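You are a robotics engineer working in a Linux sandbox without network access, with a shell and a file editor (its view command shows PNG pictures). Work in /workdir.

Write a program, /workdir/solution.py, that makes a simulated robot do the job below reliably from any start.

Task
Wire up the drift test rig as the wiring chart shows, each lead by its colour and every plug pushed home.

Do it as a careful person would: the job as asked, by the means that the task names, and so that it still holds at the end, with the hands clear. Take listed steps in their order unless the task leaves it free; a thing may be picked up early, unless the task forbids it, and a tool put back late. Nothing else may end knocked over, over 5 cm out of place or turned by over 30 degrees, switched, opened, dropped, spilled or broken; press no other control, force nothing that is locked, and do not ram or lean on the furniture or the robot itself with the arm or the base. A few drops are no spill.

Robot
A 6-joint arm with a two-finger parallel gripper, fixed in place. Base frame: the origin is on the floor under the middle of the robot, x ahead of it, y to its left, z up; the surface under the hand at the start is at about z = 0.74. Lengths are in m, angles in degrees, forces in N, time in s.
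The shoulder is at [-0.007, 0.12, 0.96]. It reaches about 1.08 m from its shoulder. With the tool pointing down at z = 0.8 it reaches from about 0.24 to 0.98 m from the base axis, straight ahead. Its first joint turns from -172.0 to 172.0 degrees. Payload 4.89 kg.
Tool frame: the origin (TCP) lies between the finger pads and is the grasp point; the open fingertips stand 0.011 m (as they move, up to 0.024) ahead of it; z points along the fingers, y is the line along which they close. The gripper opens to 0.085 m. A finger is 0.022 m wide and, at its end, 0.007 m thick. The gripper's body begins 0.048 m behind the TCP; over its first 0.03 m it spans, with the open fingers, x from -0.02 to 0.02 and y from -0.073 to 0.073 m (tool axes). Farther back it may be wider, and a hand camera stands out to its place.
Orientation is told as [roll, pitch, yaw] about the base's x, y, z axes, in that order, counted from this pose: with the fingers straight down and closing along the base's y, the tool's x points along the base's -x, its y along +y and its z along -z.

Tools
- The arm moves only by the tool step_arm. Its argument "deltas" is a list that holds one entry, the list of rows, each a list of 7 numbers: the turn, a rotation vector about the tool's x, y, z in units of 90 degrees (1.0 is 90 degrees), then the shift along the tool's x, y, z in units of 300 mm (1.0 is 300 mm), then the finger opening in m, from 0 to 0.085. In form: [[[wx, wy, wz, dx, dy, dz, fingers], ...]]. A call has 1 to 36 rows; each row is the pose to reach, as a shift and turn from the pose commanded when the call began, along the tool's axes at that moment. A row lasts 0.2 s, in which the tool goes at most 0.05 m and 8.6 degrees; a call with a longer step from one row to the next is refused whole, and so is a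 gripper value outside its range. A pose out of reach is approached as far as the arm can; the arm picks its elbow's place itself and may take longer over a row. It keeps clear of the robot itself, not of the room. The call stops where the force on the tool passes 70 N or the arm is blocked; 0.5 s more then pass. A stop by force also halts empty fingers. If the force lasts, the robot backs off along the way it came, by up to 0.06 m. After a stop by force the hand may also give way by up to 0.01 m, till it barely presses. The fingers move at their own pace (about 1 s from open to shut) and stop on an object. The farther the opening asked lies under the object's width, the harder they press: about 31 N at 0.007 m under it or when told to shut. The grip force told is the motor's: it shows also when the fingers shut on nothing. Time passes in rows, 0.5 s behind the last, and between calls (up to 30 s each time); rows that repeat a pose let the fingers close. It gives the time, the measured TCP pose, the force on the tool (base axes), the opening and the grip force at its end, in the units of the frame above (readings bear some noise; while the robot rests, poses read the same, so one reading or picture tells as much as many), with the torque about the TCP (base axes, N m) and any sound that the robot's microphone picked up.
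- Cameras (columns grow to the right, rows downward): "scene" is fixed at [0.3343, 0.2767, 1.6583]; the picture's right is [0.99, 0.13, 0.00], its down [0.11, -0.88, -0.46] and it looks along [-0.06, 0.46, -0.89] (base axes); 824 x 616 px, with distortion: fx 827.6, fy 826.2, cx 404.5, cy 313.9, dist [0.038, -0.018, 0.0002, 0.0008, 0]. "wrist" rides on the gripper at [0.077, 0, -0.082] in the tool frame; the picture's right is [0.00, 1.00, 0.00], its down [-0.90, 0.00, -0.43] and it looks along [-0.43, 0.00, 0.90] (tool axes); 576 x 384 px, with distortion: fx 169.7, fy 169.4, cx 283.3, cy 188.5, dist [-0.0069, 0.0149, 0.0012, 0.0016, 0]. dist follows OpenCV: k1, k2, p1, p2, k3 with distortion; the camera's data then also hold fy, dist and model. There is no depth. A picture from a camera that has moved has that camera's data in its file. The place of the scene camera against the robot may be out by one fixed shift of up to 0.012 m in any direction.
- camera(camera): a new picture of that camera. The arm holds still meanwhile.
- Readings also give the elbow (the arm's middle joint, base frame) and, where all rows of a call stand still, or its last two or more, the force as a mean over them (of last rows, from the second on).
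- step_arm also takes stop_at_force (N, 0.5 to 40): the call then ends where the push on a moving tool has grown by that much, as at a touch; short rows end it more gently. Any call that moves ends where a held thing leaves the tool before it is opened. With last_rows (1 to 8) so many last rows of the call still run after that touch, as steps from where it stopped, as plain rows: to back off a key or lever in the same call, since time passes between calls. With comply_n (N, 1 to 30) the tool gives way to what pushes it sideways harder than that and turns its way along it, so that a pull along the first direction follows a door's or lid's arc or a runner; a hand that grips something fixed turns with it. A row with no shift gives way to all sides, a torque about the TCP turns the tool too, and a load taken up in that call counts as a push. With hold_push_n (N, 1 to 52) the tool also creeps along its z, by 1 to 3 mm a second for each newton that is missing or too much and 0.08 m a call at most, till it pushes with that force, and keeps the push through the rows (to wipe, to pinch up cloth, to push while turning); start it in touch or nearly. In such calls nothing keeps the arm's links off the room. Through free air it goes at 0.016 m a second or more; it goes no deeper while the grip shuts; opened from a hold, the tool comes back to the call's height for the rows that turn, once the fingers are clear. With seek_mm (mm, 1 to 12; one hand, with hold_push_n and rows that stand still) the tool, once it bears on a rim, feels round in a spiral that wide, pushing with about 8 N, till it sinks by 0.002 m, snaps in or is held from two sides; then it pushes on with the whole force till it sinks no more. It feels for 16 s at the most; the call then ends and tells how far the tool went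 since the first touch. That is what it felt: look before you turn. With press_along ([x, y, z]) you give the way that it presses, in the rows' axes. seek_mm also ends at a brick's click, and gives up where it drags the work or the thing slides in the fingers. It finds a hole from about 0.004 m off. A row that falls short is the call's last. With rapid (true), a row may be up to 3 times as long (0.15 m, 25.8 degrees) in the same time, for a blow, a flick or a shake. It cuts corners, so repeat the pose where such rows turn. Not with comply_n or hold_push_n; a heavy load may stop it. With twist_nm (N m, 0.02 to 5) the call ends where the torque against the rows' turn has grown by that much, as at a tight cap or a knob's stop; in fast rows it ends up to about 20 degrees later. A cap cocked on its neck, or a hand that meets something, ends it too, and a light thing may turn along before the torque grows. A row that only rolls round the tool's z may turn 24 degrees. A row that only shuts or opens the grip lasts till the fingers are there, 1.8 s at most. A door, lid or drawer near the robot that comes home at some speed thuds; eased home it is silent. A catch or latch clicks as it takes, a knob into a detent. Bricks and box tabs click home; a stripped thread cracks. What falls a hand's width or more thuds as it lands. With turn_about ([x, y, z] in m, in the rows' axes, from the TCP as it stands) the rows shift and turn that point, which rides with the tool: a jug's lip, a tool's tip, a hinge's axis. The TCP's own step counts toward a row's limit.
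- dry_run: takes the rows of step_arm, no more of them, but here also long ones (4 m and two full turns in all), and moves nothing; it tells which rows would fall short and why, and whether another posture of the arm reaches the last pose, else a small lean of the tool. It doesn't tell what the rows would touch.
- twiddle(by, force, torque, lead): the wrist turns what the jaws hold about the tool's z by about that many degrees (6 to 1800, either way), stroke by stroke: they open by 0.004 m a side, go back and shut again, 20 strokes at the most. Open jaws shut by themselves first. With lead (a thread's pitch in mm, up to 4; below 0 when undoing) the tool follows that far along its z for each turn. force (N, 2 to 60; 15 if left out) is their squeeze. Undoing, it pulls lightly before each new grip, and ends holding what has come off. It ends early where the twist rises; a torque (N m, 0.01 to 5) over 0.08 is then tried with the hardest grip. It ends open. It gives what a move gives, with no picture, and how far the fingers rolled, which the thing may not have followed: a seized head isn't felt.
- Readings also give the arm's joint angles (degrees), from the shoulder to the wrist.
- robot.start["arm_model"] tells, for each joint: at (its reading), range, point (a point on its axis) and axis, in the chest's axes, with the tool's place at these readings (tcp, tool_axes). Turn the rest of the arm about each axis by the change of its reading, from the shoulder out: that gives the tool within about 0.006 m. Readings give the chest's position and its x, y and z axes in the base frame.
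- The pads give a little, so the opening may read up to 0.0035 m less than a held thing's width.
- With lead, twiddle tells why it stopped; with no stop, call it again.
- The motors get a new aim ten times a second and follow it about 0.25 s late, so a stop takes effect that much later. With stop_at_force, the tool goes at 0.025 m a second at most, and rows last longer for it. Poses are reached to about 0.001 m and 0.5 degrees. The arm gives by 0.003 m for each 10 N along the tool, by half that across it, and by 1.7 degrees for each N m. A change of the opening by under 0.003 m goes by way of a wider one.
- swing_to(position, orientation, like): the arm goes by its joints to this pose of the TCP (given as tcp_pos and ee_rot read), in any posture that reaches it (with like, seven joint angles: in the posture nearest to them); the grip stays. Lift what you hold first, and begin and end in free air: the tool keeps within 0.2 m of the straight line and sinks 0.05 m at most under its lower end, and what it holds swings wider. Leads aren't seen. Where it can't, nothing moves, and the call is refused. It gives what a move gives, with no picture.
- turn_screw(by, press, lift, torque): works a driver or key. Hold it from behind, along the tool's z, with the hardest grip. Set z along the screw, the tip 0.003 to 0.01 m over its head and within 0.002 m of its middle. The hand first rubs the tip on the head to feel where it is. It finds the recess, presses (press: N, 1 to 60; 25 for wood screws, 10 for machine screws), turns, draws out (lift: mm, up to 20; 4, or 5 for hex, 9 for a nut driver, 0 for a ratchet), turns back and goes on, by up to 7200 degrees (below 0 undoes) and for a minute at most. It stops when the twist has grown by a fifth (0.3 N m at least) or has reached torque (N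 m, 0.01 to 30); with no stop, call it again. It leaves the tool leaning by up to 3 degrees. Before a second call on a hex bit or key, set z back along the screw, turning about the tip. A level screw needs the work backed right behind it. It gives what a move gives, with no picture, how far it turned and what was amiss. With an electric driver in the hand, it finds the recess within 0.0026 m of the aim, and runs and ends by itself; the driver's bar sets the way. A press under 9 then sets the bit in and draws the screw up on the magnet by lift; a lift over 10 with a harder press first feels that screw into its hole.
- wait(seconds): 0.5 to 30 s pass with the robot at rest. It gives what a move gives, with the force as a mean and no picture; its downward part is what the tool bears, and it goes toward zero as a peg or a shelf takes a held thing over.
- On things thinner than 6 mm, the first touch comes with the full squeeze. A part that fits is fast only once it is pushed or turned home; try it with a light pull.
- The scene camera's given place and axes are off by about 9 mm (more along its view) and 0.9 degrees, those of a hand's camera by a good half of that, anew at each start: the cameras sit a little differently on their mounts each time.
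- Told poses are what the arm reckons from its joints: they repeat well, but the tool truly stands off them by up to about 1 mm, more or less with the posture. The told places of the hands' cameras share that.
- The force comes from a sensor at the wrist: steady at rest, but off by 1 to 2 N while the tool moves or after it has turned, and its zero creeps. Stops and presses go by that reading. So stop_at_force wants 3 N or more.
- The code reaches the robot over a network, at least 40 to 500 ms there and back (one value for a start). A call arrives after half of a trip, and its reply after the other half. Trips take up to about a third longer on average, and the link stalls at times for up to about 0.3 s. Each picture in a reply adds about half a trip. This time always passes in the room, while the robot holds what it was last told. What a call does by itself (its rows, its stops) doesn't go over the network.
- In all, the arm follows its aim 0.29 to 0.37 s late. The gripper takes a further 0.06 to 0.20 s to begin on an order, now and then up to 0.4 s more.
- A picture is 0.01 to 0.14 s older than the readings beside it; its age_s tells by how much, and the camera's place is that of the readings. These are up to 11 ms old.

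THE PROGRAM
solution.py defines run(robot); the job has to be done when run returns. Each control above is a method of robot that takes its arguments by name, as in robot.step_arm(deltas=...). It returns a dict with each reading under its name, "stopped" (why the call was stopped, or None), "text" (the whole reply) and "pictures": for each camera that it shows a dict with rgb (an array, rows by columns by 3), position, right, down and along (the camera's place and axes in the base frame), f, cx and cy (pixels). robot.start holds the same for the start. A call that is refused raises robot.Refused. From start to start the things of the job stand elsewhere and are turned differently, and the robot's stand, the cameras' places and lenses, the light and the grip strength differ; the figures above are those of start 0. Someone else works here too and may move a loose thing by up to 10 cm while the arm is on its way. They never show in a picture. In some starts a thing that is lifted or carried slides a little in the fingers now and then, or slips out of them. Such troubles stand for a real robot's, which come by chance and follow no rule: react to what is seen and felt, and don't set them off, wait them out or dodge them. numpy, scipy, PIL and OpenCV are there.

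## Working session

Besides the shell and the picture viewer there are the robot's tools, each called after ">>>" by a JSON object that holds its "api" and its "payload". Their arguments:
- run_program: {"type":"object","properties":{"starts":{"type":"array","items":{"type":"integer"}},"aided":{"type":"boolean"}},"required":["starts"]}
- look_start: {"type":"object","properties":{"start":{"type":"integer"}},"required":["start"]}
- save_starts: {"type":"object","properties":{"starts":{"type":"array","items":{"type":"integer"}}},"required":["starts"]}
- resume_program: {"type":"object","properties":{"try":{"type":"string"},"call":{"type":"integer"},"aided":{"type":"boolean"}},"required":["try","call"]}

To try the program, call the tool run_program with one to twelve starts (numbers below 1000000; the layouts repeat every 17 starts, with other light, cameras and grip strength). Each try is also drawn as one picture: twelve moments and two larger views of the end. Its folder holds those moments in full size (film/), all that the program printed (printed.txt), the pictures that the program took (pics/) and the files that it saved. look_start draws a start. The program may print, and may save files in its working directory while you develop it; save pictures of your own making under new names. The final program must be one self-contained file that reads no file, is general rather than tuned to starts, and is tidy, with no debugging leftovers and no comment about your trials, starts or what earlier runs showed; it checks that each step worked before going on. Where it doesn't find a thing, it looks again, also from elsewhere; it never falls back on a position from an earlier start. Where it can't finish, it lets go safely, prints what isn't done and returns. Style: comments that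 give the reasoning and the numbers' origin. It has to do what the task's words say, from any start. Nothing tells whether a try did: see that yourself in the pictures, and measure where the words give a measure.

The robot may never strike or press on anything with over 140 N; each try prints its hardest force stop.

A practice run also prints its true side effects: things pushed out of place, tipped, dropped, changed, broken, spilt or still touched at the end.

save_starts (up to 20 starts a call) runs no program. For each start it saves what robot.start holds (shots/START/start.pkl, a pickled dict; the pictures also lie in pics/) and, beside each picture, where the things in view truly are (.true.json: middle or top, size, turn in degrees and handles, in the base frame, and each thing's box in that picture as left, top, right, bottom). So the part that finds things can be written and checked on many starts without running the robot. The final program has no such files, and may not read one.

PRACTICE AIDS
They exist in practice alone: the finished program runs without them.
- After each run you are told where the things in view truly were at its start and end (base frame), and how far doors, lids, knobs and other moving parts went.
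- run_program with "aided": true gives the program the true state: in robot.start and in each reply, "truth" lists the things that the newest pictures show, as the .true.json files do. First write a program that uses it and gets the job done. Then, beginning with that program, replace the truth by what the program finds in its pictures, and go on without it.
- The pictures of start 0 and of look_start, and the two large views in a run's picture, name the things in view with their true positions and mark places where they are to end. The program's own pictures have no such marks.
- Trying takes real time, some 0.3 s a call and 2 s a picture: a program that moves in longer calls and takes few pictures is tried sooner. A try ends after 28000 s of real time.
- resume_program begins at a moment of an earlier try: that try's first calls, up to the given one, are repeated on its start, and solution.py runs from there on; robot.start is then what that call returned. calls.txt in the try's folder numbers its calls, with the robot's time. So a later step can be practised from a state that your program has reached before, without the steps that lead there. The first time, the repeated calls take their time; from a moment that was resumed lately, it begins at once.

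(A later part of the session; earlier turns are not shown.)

View /workdir/v/b.png

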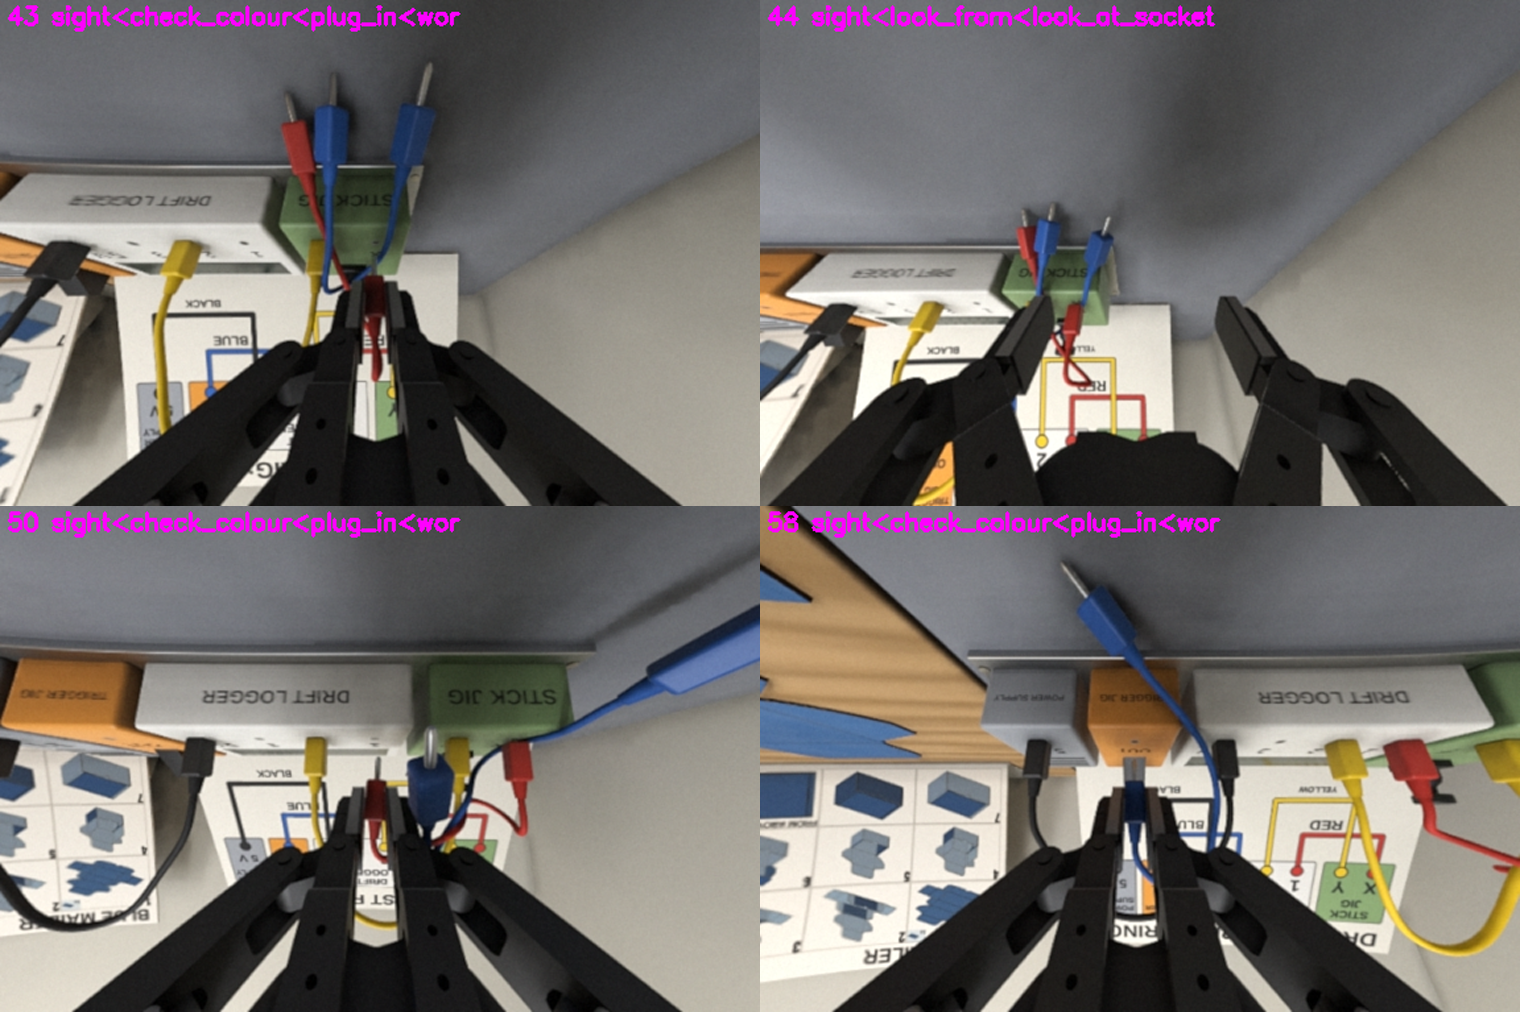

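View /workdir/v/a.png

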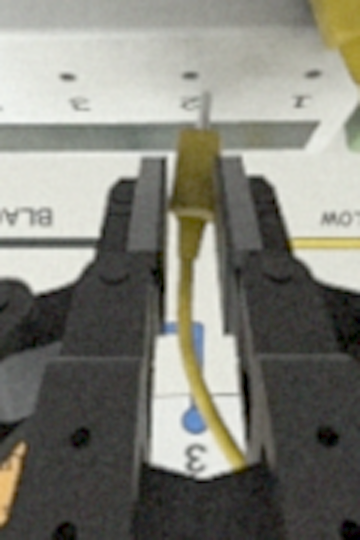

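```bash
cd /workdir && wc -l src/*.py && cat src/f_job.py
```

```text
   93 src/a_base.py
  127 src/b_arm.py
  201 src/c_rig.py
  215 src/d_plug.py
  130 src/e_plan.py
  500 src/f_job.py
 1266 total
# ---------------------------------------------------------------------------------------------
# The job

HIGH = 0.21    # at this height the tool clears the leads' arches, and a dangling plug the bench
BENCH = (-0.31, -0.5, 0.006), (0.1, 0.18, 0.11)   # the box in which plugs are looked for
SURE = 0.5     # plugs score 0.6 to 0.9, cables and shadows mostly under 0.4
STIFFNESS = 10 / 0.003   # N/m along the tool, from the robot's description
ROUNDS = 24    # eight plugs, and two more goes for each
# Where the pin's tip is felt for, in mm from where it should be: a hole takes it from 2 mm off.
# The pads fix a plug sideways but let it turn between them, so most steps go along x.
PROBES = ((0, 0), (-2.7, 0), (2.7, 0), (-5.4, 0),
          (-1.3, 2.2), (-1.3, -2.2), (1.3, 2.2), (1.3, -2.2))

# A held plug: its colour, its pin's tip in the tool frame and its slant.
Held = namedtuple("Held", "colour tip slant")


class Job:
    def __init__(self, robot):
        self.robot = robot
        self.arm = Arm(robot)
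        self.open_hand = hand_points(OPEN)
        self.mount, self.white = np.zeros(6), np.ones(3)
        self.chart = None
        self.wiring = []     # the colour that the chart gives each socket
        self.home = set()    # the sockets whose plugs are home
        self.loose = {colour: [] for colour in COLOURS}   # the other plugs, as last seen
        self.troubles = dict.fromkeys(COLOURS, 0)         # failed goes since a lead's last success
        self.held = None

    # Moving and looking

    def picture(self, camera):
        return self.robot.camera(camera=camera)["pictures"][camera]

    def sight(self):
        return Sight(self.picture("wrist"), self.mount, self.arm, self.white)

    def check_hold(self):
        """The fingers stand 12 mm apart on a plug's body, and under 8 on its relief or cable."""
        if self.held and self.arm.width < 0.0085:
            colour, self.held = self.held.colour, None
            raise Trouble(f"the {colour} plug has left the fingers")

    def move(self, *way, **options):
        """A move through free air, which has to arrive."""
        stopped = self.arm.go(*way, **options)
        self.check_hold()
        if stopped:
            raise Trouble(f"the arm did not arrive: {stopped}")

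    def is_free(self, place, axes):
        """Whether the open hand has 12 mm of room, also from the leads lying or standing about."""
        points = place + self.open_hand[0] @ axes.T
        return (clearance(self.open_hand, place, axes, self.chart) > 0.012
                and points[:, 2].min() > 0.03 and box_distance(points, ARCHES).min() > 0)

    def high_way(self, place, axes):
        """Up, round and over to above a pose. The wrist turns well inside the bench's edges."""
        def aloft(point):
            return np.array([-0.11, np.clip(point[1], -0.26, -0.02), max(HIGH, point[2])])

        now, axes_now = self.arm.place, self.arm.axes
        twist = self.arm.joints(place, axes)[6]
        return [(np.r_[now[:2], max(now[2], 0.1)], axes_now),
                (aloft(now), self.arm.eased(aloft(now), axes_now, self.arm.last_joint)),
                (aloft(place), self.arm.eased(aloft(place), axes, twist))]

    def travel(self, place, axes):
        """Bring the open hand to a free pose: straight where that is free, else over the top."""
        way = [(place, axes)]
        turns_round = abs(self.arm.joints(place, axes)[6] - self.arm.last_joint) > 60
        if turns_round or not all(self.is_free(*row) for row in self.arm.rows(way, 0.02, 7.0)):
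            way = self.high_way(place, axes) + way
        self.move(*way, grip=OPEN)

    def look_from(self, eyes, lean):
        """Sights from these places of the camera, beginning at the nearer end of the list."""
        axes = attitude(0, 0, lean)
        places = [np.array(eye) - axes @ CAMERA_AT for eye in eyes]
        if np.linalg.norm(places[-1] - self.arm.place) < np.linalg.norm(places[0] - self.arm.place):
            places.reverse()
        sights = []
        for place in places:
            self.travel(place, axes)
            sights.append(self.sight())
        return sights

    def look_at_bench(self, aside=0.0):
        return self.look_from([(-0.17, aside - 0.3, 0.24), (-0.12, aside - 0.2, 0.27),
                               (-0.18, aside - 0.12, 0.24), (-0.15, aside - 0.02, 0.24)], 5)

    def look_at_sockets(self, sockets):
        left, right = SOCKETS[min(sockets), 1] + 0.05, SOCKETS[max(sockets), 1] - 0.06
        return self.look_from([(-0.185, left, 0.12), (-0.165, (left + right) / 2, 0.17),
                               (-0.185, right, 0.12)], -30)

    # Getting to know the place

    def spot_rig(self):
        """Rough poses of the rig: from the first pictures, then from places round about."""
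        for picture in self.robot.start["pictures"].values():
            yield match_rig(View(picture))
        ahead = np.degrees(np.arctan2(*self.robot.start["tcp_pos"][1::-1]))
        for aside in (15, -20, 45):
            self.arm.origin, self.arm.frame = BENCH_Z * Z, turn(Z, ahead + aside)
            self.move((np.array([0.55, 0.0, 0.33]), attitude(0, 0, -15)), grip=OPEN)
            for camera in ("wrist", "scene"):
                yield match_rig(View(self.picture(camera)))

    def find_rig(self):
        """Set the arm's frame to the rig's, and find the wrist camera's mount and colour cast."""
        def picture_from(eye, yaw, lean):
            axes = attitude(yaw, 0, lean)
            self.move((eye - axes @ CAMERA_AT, axes), grip=OPEN)
            return self.picture("wrist")

        for score, origin, yaw in self.spot_rig():
            if score < 0.5:
                continue
            self.arm.origin, self.arm.frame = origin, turn(Z, yaw)
            pictures = [picture_from((-0.14, -0.155, 0.31), 0, 0)]
            score, origin, yaw = match_rig(View(pictures[0]))
            if score < 0.6:
                continue
            self.arm.origin, self.arm.frame = origin, turn(Z, yaw)
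            # Views with the wrist turned both ways tell a shift of the camera from one of the rig.
            pictures += [picture_from(*pose) for pose in (
                ((-0.15, -0.25, 0.15), 0, -30), ((-0.15, -0.06, 0.15), 0, -30),
                ((-0.05, -0.155, 0.24), 80, 0), ((-0.04, -0.2, 0.19), 150, 40))]
            origin, yaw, mount, agreeing = fit_rig(pictures, origin, yaw)
            if sum(agreeing) >= 24 and min(agreeing) >= 3:
                break
        else:
            raise Trouble("the rig and its sockets can't be made out")
        self.arm.origin, self.arm.frame, self.mount = origin, turn(Z, yaw), mount
        view = View(pictures[0], mount, origin, self.arm.frame)
        logger = grid((-0.012, 0.008), np.arange(-0.2, -0.08, 0.005), [TOP]).reshape(-1, 3)
        white = np.nanmedian(view.sample(view.rgb, logger), axis=0) / RIG_PAINT[1][4]
        self.white = white / white.mean()
        DEBUG(self, origin, yaw, agreeing)

    def read_wiring(self):
        """Read the chart. A reading counts if it gives each lead just two terminals."""
        axes = attitude(160, 0, 60)
        for eye in ((-0.07, -0.04, 0.3), (-0.05, -0.1, 0.31), (-0.12, 0.0, 0.33)):
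            self.move((eye - axes @ CAMERA_AT, axes))
            origin, yaw, colours = read_chart(self.sight(), self.white)
            if all(colours.count(colour) == 2 for colour in COLOURS):
                self.chart, self.wiring = (origin, yaw), colours
                for colour in COLOURS:
                    ends = " and ".join(SOCKET_NAMES[socket] for socket in self.sockets(colour))
                    print(f"chart: {colour} joins {ends}")
                return
        raise Trouble("the chart can't be read")

    # Telling how the leads stand

    def sockets(self, colour):
        return [socket for socket, wanted in enumerate(self.wiring) if wanted == colour]

    def empty(self, colour):
        return [socket for socket in self.sockets(colour) if socket not in self.home]

    def is_begun(self, colour):
        return len(self.empty(colour)) == 1

    def socket_of(self, plug):
        """The socket of its colour that a plug stands in, or None."""
        for socket in self.sockets(plug.colour):
            off = plug.middle - SOCKETS[socket]
            if (np.hypot(off[0], off[1]) < 0.006 and plug.axes[2, 2] < -0.85
                    and off[2] < HALF_LENGTH + PIN[plug.colour] - 0.002):
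                return socket
        return None

    def confirm(self, sights, sockets):
        """Keep only those plugs as home whose bodies are seen down on the device."""
        for socket in self.home.intersection(sockets):
            gap = seating_gap(sights, self.wiring[socket], socket)
            DEBUG("gap", socket, gap)
            # Rounded edges and blur make a seated plug seem to stand up to 3 mm high.
            if gap is None or gap > 0.0045:
                self.home.discard(socket)
                print(f"the {self.wiring[socket]} plug is not seen home in {SOCKET_NAMES[socket]}")

    def is_done(self):
        """Whether all plugs have gone home and a last look still shows them there."""
        for sockets in (range(0, 4), range(4, 8)):
            if len(self.home) == len(SOCKETS):
                self.confirm(self.look_at_sockets(sockets), sockets)
        return len(self.home) == len(SOCKETS)

    def loose_plugs(self, sights, colour, low, high):
        """Those of a lead's plugs within a box that aren't home."""
        seated = SOCKETS[sorted(self.home)] + HALF_LENGTH * Z
        plugs = [plug for plug in find_plugs(sights, colour, low, high)
                 if np.all(np.linalg.norm(seated - plug.middle, axis=1) > 0.011)]
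        DEBUG("plugs", plugs)
        return [plug for plug in plugs[:len(self.empty(colour))] if plug.score > SURE]

    def grips_on(self, sights, plugs, most_twist=360):
        grips = [plan_grip(self.arm, plug, clutter_near(sights, plug), self.chart, most_twist)
                 for plug in plugs]
        DEBUG("grips", grips)
        return [grip for grip in grips if grip]

    def best_grip(self, sights, colours):
        """The grip to go on with among those leads, or None."""
        ranked = []
        for colour in colours:
            plugs = self.loose[colour] = self.loose_plugs(sights, colour, *BENCH)
            for grip in self.grips_on(sights, plugs):
                # A lead on the rig is in the others' way; one under another would drag that along.
                # A pin that lies across the black cable doesn't show, so black waits a little too.
                on_rig = ramp(outskirts(grip.plug)[:, 0].max(), -0.05, -0.02)
                ranked.append((grip.cost - 10 * on_rig + 6 * (not lies_open(sights, plugs))
                               + 4 * (colour == "black") + 4 * self.troubles[colour]
                               + 8 * ramp(grip.plug.score, SURE + 0.1, SURE), grip))
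        DEBUG("ranked", [(grip.plug.colour, round(float(rank), 1)) for rank, grip in ranked])
        return min(ranked, key=lambda pair: pair[0])[1] if ranked else None

    def next_grip(self):
        """A begun lead is finished first. What isn't found from one side is sought from others."""
        for colour in COLOURS:
            if self.is_begun(colour) and self.troubles[colour] % 2 == 0:
                sights = self.look_at_sockets(self.sockets(colour))
                self.confirm(sights, self.sockets(colour))
                if grip := self.best_grip(sights, [colour]):
                    return grip
        for look, where in ((self.look_at_bench, 0.0), (self.look_at_sockets, range(0, 4)),
                            (self.look_at_sockets, range(4, 8)), (self.look_at_bench, -0.07)):
            if grip := self.best_grip(look(where), filter(self.empty, COLOURS)):
                return grip
        return None

    # Picking up and putting down

    def look_closely(self, grip):
        """Find the plug anew from three places near it, with the hand turned as it will grip."""
        twist = self.arm.joints(grip.place, grip.axes)[6]
        across = unit(grip.axes[:, 1] * (1, 1, 0))
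        sights = []
        for aside in (0.08, -0.08, 0.0):
            # Back along the fingers, and so that they don't hide the plug from the camera.
            place = grip.place + grip.axes @ (-0.02, 0.0, -0.05) + aside * across
            for _ in range(40):
                axes = self.arm.eased(place, grip.axes, twist)
                if self.is_free(place, axes):
                    break
                place = place + 0.005 * unit(np.array([-0.25, -0.155, HIGH]) - place)
            self.travel(place, axes)
            sights.append(self.sight())
        colour, middle = grip.plug.colour, grip.plug.middle
        plugs = self.loose_plugs(sights, colour, middle - 0.012, middle + 0.013)
        plugs.sort(key=lambda plug: np.linalg.norm(plug.middle - middle))
        grips = self.grips_on(sights, plugs[:1], most_twist=60)
        if not grips:
            raise Trouble(f"from near by, no {colour} plug can be gripped where one was seen")
        return grips[0]

    def pick(self, grip):
        plug, ahead = grip.plug, grip.axes[:, 2]
        self.arm.fingers(grip.opening)
        self.move((grip.place - 0.025 * ahead, grip.axes), step=0.02)
        self.arm.go((grip.place, grip.axes), step=0.004, stop_at_force=5)
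        if (grip.place - self.arm.place) @ ahead > 0.0025:
            raise Trouble(f"the fingers met something beside the {plug.colour} plug")
        if self.arm.reading["stopped"]:
            self.arm.shift(-0.001 * ahead)
        self.arm.fingers(0.0)
        if abs(self.arm.width - 2 * HALF_WIDTH) > 0.002:
            raise Trouble(f"the fingers shut to {self.arm.width} m, not on a plug's flats")
        # The pads centre the plug and turn it into the plane between them.
        middle = (plug.middle - self.arm.place) @ self.arm.axes * (1, 0, 1)
        pin = unit(plug.axes[:, 2] @ self.arm.axes * (1, 0, 1))
        self.held = Held(plug.colour, middle + (HALF_LENGTH + PIN[plug.colour]) * pin,
                         np.degrees(np.arctan2(pin[0], pin[2])))
        DEBUG("held", self.held)

    def let_go(self):
        """Open just enough to spare the neighbours, and draw back along the fingers."""
        self.held = None
        self.arm.fingers(0.024)
        self.arm.shift(-0.06 * self.arm.axes[:, 2], step=0.015)
        self.arm.grip = OPEN   # they open fully with the next move

    def tip(self):
        return self.arm.place + self.arm.axes @ self.held.tip

    def pin_down(self, tip):
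        """The pose that has the held pin's tip at a point, pointing down as far as it can."""
        axes = attitude(0, 0, -min(self.held.slant, MOST_LEAN + 2))
        return np.array(tip) - axes @ self.held.tip, axes

    def lift_to_front(self):
        """Bring a plug that is near the rig to before the devices, clear of their tops."""
        x, y, z = self.tip()
        self.move((self.arm.place + 0.008 * Z, self.arm.axes),
                  self.pin_down((min(x, -0.04), y, max(z, TOP) + 0.012)), step=0.015, turn_step=5)

    def free_lane(self):
        """The y at which a lead can lie farthest from the others that are still loose."""
        lanes = np.arange(-0.26, 0.03, 0.02)
        taken = [y for colour in COLOURS if colour != self.held.colour and self.empty(colour)
                 for plug in self.loose[colour] for y in outskirts(plug)[:, 1]]
        return max(lanes, key=lambda lane: abs(np.r_[taken, -0.36, WALL] - lane).min())

    def put_down(self):
        """Leave the held plug as such plugs lie or stand by themselves, to be picked up anew."""
        colour = self.held.colour
        if self.tip()[0] > -0.03:
            self.lift_to_front()
        if self.is_begun(colour):
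            y = SOCKETS[self.sockets(colour), 1].mean()
            self.move(self.pin_down((-0.042, y, TOP + 0.012)), step=0.015)
            place, axes = self.pin_down((-0.04, y, 0.002))
        else:
            axes = attitude(160, 0, min(90 - self.held.slant, MOST_LEAN))
            place = (-0.06, self.free_lane(), HALF_WIDTH + 0.002) - axes @ self.held.tip
            self.move(*self.high_way(place, axes))
        self.move((place + 0.02 * Z, axes), step=0.015)
        self.arm.go((place, axes), step=0.004, stop_at_force=4)
        self.let_go()

    # Plugging in

    def carry(self, socket):
        """Bring the pin over the socket from the front, so that the lead stays before the rig."""
        over = SOCKETS[socket] + 0.012 * Z
        if self.is_begun(self.held.colour):
            self.lift_to_front()
            self.move(self.pin_down(over - 0.04 * X), self.pin_down(over), step=0.015)
        else:
            # The other plug hangs 58 mm lower: it has to clear the leads on the bench, yet be
            # below the devices' tops when it gets to them.
            before = self.pin_down(SOCKETS[socket] + (-0.065, 0, 0.034))
            self.move(*self.high_way(*before))
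            self.move(before, step=0.025)
            self.move(self.pin_down(SOCKETS[socket] + (-0.035, 0, 0.022)), self.pin_down(over),
                      step=0.012)

    def check_colour(self):
        """Look between the pads: a shaded plug may have been taken for the black one."""
        sight = self.sight()
        body = self.tip() + np.outer(PIN[self.held.colour] + np.arange(0.004, 0.02, 0.002), Z)
        votes = {colour: np.nanmean(likeness(sight.sample(sight.rgb, body) / self.white, colour))
                 for colour in COLOURS}
        DEBUG("colour", votes)
        votes["black"] = min(votes["black"], 0.2)   # in the fingers' shade all colours are dark
        if max(votes, key=votes.get) != self.held.colour:
            raise Trouble(f"what the fingers hold doesn't look {self.held.colour}")

    def press(self, by, force):
        """Go down slowly, with a guard. Returns whether the plug snapped in."""
        self.arm.shift(-by * Z, step=0.0012, stop_at_force=force, rest=1)
        DEBUG("press", self.tip() - (0, 0, TOP), self.arm.force)
        self.check_hold()
        return "snap" in str(self.arm.reading.get("heard"))

    def depth(self):
        return TOP - self.tip()[2]

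    def unload(self):
        for _ in range(4):
            if self.arm.force[2] > 2.5:
                self.arm.shift((self.arm.force[2] / STIFFNESS + 0.0005) * Z, rest=1)

    def is_caught(self):
        """Whether the pin is in a hole: only then is it held from both sides when unloaded."""
        self.unload()
        pushes = []
        for by in (0.002, -0.004, 0.002):
            self.arm.shift(by * Y, step=0.002, rest=2)
            pushes.append(self.arm.force)
        DEBUG("caught", pushes)
        # What is left of the load could give as much again by friction.
        return pushes[1][1] - pushes[0][1] > 3.0 + max(pushes[0][2] + pushes[1][2], 0)

    def push_home(self):
        """Push until the plug bears about twice the 9 N that it slides at. Tells if it snapped."""
        snapped = False
        for _ in range(4):
            to_go = max(PIN[self.held.colour] - self.depth(), 0)
            snapped |= self.press(to_go + (24 - self.arm.force[2]) / STIFFNESS, 30)
            if self.arm.force[2] > 16:
                break
        return snapped

    def seat(self, socket):
        """Push home a pin that has sunk in. Returns whether the plug snapped in.

        A plug held askew by 5 degrees jams half way. Let loose, it stands straight in its hole.
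        """
        for _ in range(3):
            if self.push_home():
                return True
            if self.depth() < 0.005 or not self.is_caught():
                return False
            self.arm.fingers(0.018)
            self.arm.go(self.pin_down(np.r_[SOCKETS[socket, :2], self.tip()[2] + 0.001]))
            self.arm.fingers(0.0)
            self.check_hold()
        return False

    def insert(self, socket):
        """Feel for the hole round where it should be, and push the plug home."""
        gripped = self.held
        for x, y in PROBES:
            # A tip that is off along x has mostly swung there, by about 1.5 degrees for each mm.
            self.held = gripped._replace(tip=gripped.tip + (x / 1000, y / 1000, 0) @ self.arm.axes,
                                         slant=gripped.slant - 1.5 * x)
            self.move(self.pin_down(SOCKETS[socket] + 0.008 * Z), step=0.005)
            self.arm.go(self.pin_down(SOCKETS[socket] + 0.003 * Z), step=0.003, stop_at_force=5,
                        rest=1)
            DEBUG("hover", self.tip() - SOCKETS[socket], self.arm.force)
            self.press(0.008, 14)
            if self.depth() > 0.0018 and self.seat(socket):
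                return
            self.unload()
            self.move((self.arm.place + (self.depth() + 0.008) * Z, self.arm.axes), step=0.004)
        self.held = gripped
        raise Trouble(f"the {gripped.colour} plug does not go into {SOCKET_NAMES[socket]}")

    def first_socket(self, grip):
        """The socket from which the lead's U opens toward its other one: tool y will point left."""
        toward = sum((plug.middle - grip.plug.middle) @ grip.axes[:, 1]
                     for plug in self.loose[grip.plug.colour])
        return self.empty(grip.plug.colour)[-1 if toward > 0 else 0]

    def plug_in(self, grip):
        colour, socket = grip.plug.colour, self.socket_of(grip.plug)
        self.pick(grip)
        if socket is not None:
            # It stood in its socket already; if it was past the snap, the depth has to tell.
            if not (self.push_home() or self.depth() > PIN[colour] - 0.003 or self.seat(socket)):
                self.let_go()
                raise Trouble(f"the {colour} plug sticks in {SOCKET_NAMES[socket]}")
        elif grip.slant > MOST_LEAN:
            self.put_down()
            return
        else:
            socket = self.first_socket(grip)
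            self.carry(socket)
            self.check_colour()
            self.insert(socket)
        print(f"the {colour} plug is home in {SOCKET_NAMES[socket]}")
        self.home.add(socket)
        self.troubles[colour] = 0
        self.unload()
        self.let_go()

    # The whole

    def free_hand(self):
        if self.held:
            self.put_down()
        elif self.arm.grip < OPEN:
            self.let_go()

    def work(self):
        self.find_rig()
        self.read_wiring()
        for _ in range(ROUNDS):
            grip = None
            try:
                self.free_hand()
                if self.is_done():
                    return
                grip = self.next_grip()
                if grip is None:
                    print("no loose plug can be seen and gripped from any side")
                    return
                self.plug_in(self.look_closely(grip))
            except Trouble as trouble:
                print(f"trying again: {trouble}")
                if grip:
                    self.troubles[grip.plug.colour] += 1

    def stand_clear(self):
        """Leave nothing in the fingers, and the hand well above the leads."""
        try:
            self.free_hand()
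        finally:
            if self.held:
                self.let_go()
        if self.chart:
            self.travel(np.array([-0.14, -0.2, HIGH]), attitude(0, 0, -20))


def run(robot):
    job = Job(robot)
    for step in (job.work, job.stand_clear):
        try:
            step()
        except (Trouble, robot.Refused) as trouble:
            print(f"can't go on: {trouble}")
    missing = [name for socket, name in enumerate(SOCKET_NAMES) if socket not in job.home]
    print(f"not done: no plug is home in {', '.join(missing)}" if missing
          else "done: all eight plugs are home, as the chart shows")
```

```bash
cd /workdir && cat src/a_base.py src/b_arm.py
```

```text
"""Wire up the drift test rig as its chart shows.

The sockets face up and the plugs lie flat, so each plug is pinched with the hand leaning along it;
half a turn of the wrist then points the pin down while the hand stays on the robot's side of the
rig, away from the chart. A lead is springy and keeps its U: with one plug in, the other hangs pin
down in front of the rig, where it is found and pinched in the same way.

Once the rig is found, everything is told in the rig's frame: the origin is on the bench under the
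leftmost socket, x points to the chart, y to the left and z up. Metres, degrees and newtons.
"""
import itertools
from collections import namedtuple

import cv2
import numpy as np
from scipy.optimize import least_squares
from scipy.spatial.transform import Rotation

# ---------------------------------------------------------------------------------------------
# The things' make, measured in rectified pictures of the wrist camera.

BENCH_Z = 0.74   # base frame, from the robot's description; the sockets' fit corrects it
TOP = 0.046      # height of the devices' tops over the bench
SOCKET_NAMES = ("stick jig X", "stick jig Y", "logger 1", "logger 2", "logger 3", "logger 5 V",
                "trigger jig OUT", "power supply 5 V")
SOCKETS = np.array([[0.0, -y, TOP] for y in (0, 0.036, 0.087, 0.123, 0.159, 0.195, 0.25, 0.309)])
# The rig from above, as rectangles: x from, x to, y from, y to, RGB.
RIG_PAINT = ((-0.021, 0.069, -0.060, 0.018, (125, 160, 100)),    # stick jig
             (-0.021, 0.069, -0.216, -0.068, (220, 220, 215)),   # logger
             (0.035, 0.063, -0.206, -0.077, (45, 55, 45)),       # its display
             (-0.021, 0.069, -0.276, -0.224, (235, 155, 70)),    # trigger jig
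             (-0.021, 0.069, -0.334, -0.284, (160, 165, 170)))   # power supply
# The chart leans back. Its rectangles run up the sheet, then to the left of the sheet's middle.
CHART_LEAN, CHART_HALF_WIDTH, CHART_HEIGHT = 28.5, 0.21, 0.265
CHART_PAINT = ((0.163, 0.255, 0.106, 0.190, (120, 145, 100)),
               (0.163, 0.255, -0.132, -0.075, (215, 140, 65)),
               (0.163, 0.255, -0.196, -0.140, (145, 145, 150)))
# Its terminals are drawn in the sockets' order, each as a dot in the colour of its lead.
CHART_DOTS = np.array([[0.178, y, 0.0] for y in
                       (0.169, 0.13, 0.074, 0.035, -0.004, -0.044, -0.103, -0.168)])
COLOURS = ("red", "yellow", "blue", "black")
HALF_WIDTH, HALF_LENGTH = 0.006, 0.011    # of a plug's square body
RELIEF = 0.011                            # length of the cone between body and cable
PIN = {"red": 0.014, "yellow": 0.014, "blue": 0.014, "black": 0.0095}

# The gripper, from the robot's description.
OPEN = 0.085
CAMERA_AT = np.array([0.077, 0.0, -0.082])
PAD_CORNER = np.array([-0.011, 0.0, 0.024])   # of the nearly shut fingertips, away from the camera
DOWN = np.diag([-1.0, 1.0, -1.0])             # the tool's axes at zero roll, pitch and yaw
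X, Y, Z = np.eye(3)


class Trouble(Exception):
    """A step did not work; the text says what was seen or felt."""


# ---------------------------------------------------------------------------------------------
# Geometry

def unit(v):
    return v / (np.linalg.norm(v, axis=-1, keepdims=True) + 1e-12)


def turn(axis, degrees):
    return Rotation.from_rotvec(np.asarray(axis) * degrees, degrees=True).as_matrix()


def wrap(degrees):
    return (degrees + 180.0) % 360.0 - 180.0


def angle_between(axes_a, axes_b):
    return np.degrees(Rotation.from_matrix(axes_a.T @ axes_b).magnitude())


def ramp(value, zero_at, one_at):
    return np.clip((value - zero_at) / (one_at - zero_at), 0.0, 1.0)


def grid(*ticks):
    return np.stack(np.meshgrid(*ticks, indexing="ij"), axis=-1)


def attitude(yaw, roll, lean):
    """The tool's axes. A positive lean raises the camera; at no roll the fingers close level."""
    return turn(Z, yaw) @ turn(X, roll) @ turn(Y, lean) @ DOWN


def attitude_angles(axes):
    return Rotation.from_matrix(axes @ DOWN).as_euler("ZXY", degrees=True)


# ---------------------------------------------------------------------------------------------
# The arm

LEAST_ELBOW = 14   # a straighter elbow has to swing fast for the last few mm of reach


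class Arm:
    """Moves the tool to poses that are told in a frame of choice, minding the joints' ranges."""

    def __init__(self, robot):
        self.robot = robot
        self.reading = robot.start
        self.grip = min(OPEN, robot.start["gripper_width"])
        self.origin, self.frame = np.zeros(3), np.eye(3)
        model = robot.start["arm_model"]
        point = np.array(model["point"])
        self.ranges = np.array(model["range"])
        self.foot = np.array(robot.start["chest position"]) + point[0]
        self.upper_arm = np.linalg.norm(np.cross(point[3] - point[1], model["axis"][1]))
        self.forearm = np.linalg.norm(np.cross(point[4] - point[3], model["axis"][1]))
        self.wrist_aside = (point[6] - point[0]) @ model["axis"][1]
        self.wrist_link = (point[4] - point[6]) @ model["axis"][5]
        self.hand_length = (model["tcp"] - point[5]) @ model["axis"][6]

    @property
    def place(self):
        return (self.reading["tcp_pos"] - self.origin) @ self.frame

    @property
    def axes(self):
        told = Rotation.from_euler("xyz", self.reading["ee_rot"], degrees=True).as_matrix()
        return self.frame.T @ told @ DOWN

    @property
    def force(self):
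        return np.array(self.reading.get("mean force", self.reading["contact_force"])) @ self.frame

    @property
    def width(self):
        return self.reading["gripper_width"]

    @property
    def last_joint(self):
        return self.reading["joint angles"][6]

    def joints(self, place, axes):
        """The joint angles for a pose, with the elbow up and the wrist as at the start."""
        across, _, ahead = (self.frame @ axes).T
        wrist = self.origin + self.frame @ place - self.hand_length * ahead - self.foot
        aside = min(1.0, self.wrist_aside / np.hypot(wrist[0], wrist[1]))
        swivel = np.arctan2(wrist[1], wrist[0]) - np.arcsin(aside)
        out = np.array([np.cos(swivel), np.sin(swivel), 0.0])
        hinge = np.array([-out[1], out[0], 0.0])
        link = unit(np.cross(hinge, ahead))
        end = wrist + self.wrist_link * link
        reach, height = end @ out, end[2]
        a, b = self.upper_arm, self.forearm
        elbow = np.arccos(np.clip((reach ** 2 + height ** 2 - a * a - b * b) / (2 * a * b), -1, 1))
        shoulder = np.arctan2(reach, height) - np.arctan2(b * np.sin(elbow), a + b * np.cos(elbow))
        nod = shoulder + elbow + np.arctan2(-link[2], -link @ out)
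        twist = np.arctan2(np.cross(link, across) @ ahead, link @ across)
        return np.degrees([swivel, shoulder, 0.0, elbow, nod, np.arccos(hinge @ ahead), twist])

    def reaches(self, place, axes):
        """Whether every joint stays 1.5 degrees short of its ends (the third is a dummy)."""
        joints = self.joints(place, axes)
        spare = np.minimum(joints - self.ranges[:, 0], self.ranges[:, 1] - joints)
        return np.delete(spare, 2).min() > 1.5 and joints[3] > LEAST_ELBOW

    def drawn_in(self, place, axes):
        """The place, drawn toward the robot as far as needed to keep the elbow bent."""
        inward = unit(((self.foot - self.origin) @ self.frame - place) * (1, 1, 0))
        for _ in range(50):
            if self.joints(place, axes)[3] > LEAST_ELBOW:
                break
            place = place + 0.003 * inward
        return place

    def eased(self, place, axes, twist):
        """The axes, rolled as far as needed to keep the last joint on the side where twist lies."""
        needed = twist + wrap(self.joints(place, axes)[6] - twist)
        allowed = np.clip(needed, self.ranges[6, 0] + 1.5, self.ranges[6, 1] - 1.5)
        return axes @ turn(Z, allowed - needed)

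    def rows(self, way, step, turn_step):
        """Poses along straight lines; the yaw goes round the way that the last joint allows."""
        rows, place, axes = [], self.place, self.axes
        for goal, goal_axes in way:
            joints, angles = self.joints(place, axes), attitude_angles(axes)
            joint_change = self.joints(goal, goal_axes) - joints
            change = attitude_angles(goal_axes) - angles
            yaw_by_joints = joint_change[0] - joint_change[6]
            change[0] = yaw_by_joints + wrap(change[0] - yaw_by_joints)
            count = int(max(np.linalg.norm(goal - place) / step,
                            np.linalg.norm(change) / turn_step)) + 1
            for part in np.arange(1, count + 1) / count:
                at = place + part * (goal - place)
                turned = self.eased(at, attitude(*(angles + part * change)),
                                    joints[6] + part * joint_change[6])
                rows.append((self.drawn_in(at, turned), turned))
            place, axes = rows[-1]
        return rows

    def go(self, *way, grip=None, step=0.035, turn_step=7.0, rest=0, **options):
        """Go through the poses (place, axes). Returns why the arm did not get there, or None."""
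        if grip is not None:
            self.grip = grip
        rows = self.rows(way, step, turn_step)
        rows += rows[-1:] * rest
        for first in range(0, len(rows), 36):
            place, axes = self.place, self.axes
            deltas = [np.r_[Rotation.from_matrix(axes.T @ row_axes).as_rotvec(degrees=True) / 90,
                            (at - place) @ axes / 0.3, self.grip].tolist()
                      for at, row_axes in rows[first:first + 36]]
            self.reading = self.robot.step_arm(deltas=[deltas], **options)
            if self.reading["stopped"]:
                return self.reading["stopped"]
        return "out of reach" if np.linalg.norm(self.place - rows[-1][0]) > 0.01 else None

    def shift(self, by, **options):
        return self.go((self.place + by, self.axes), **options)

    def fingers(self, opening):
        self.grip = opening
        self.reading = self.robot.step_arm(deltas=[[[0.0] * 6 + [opening]]])
```

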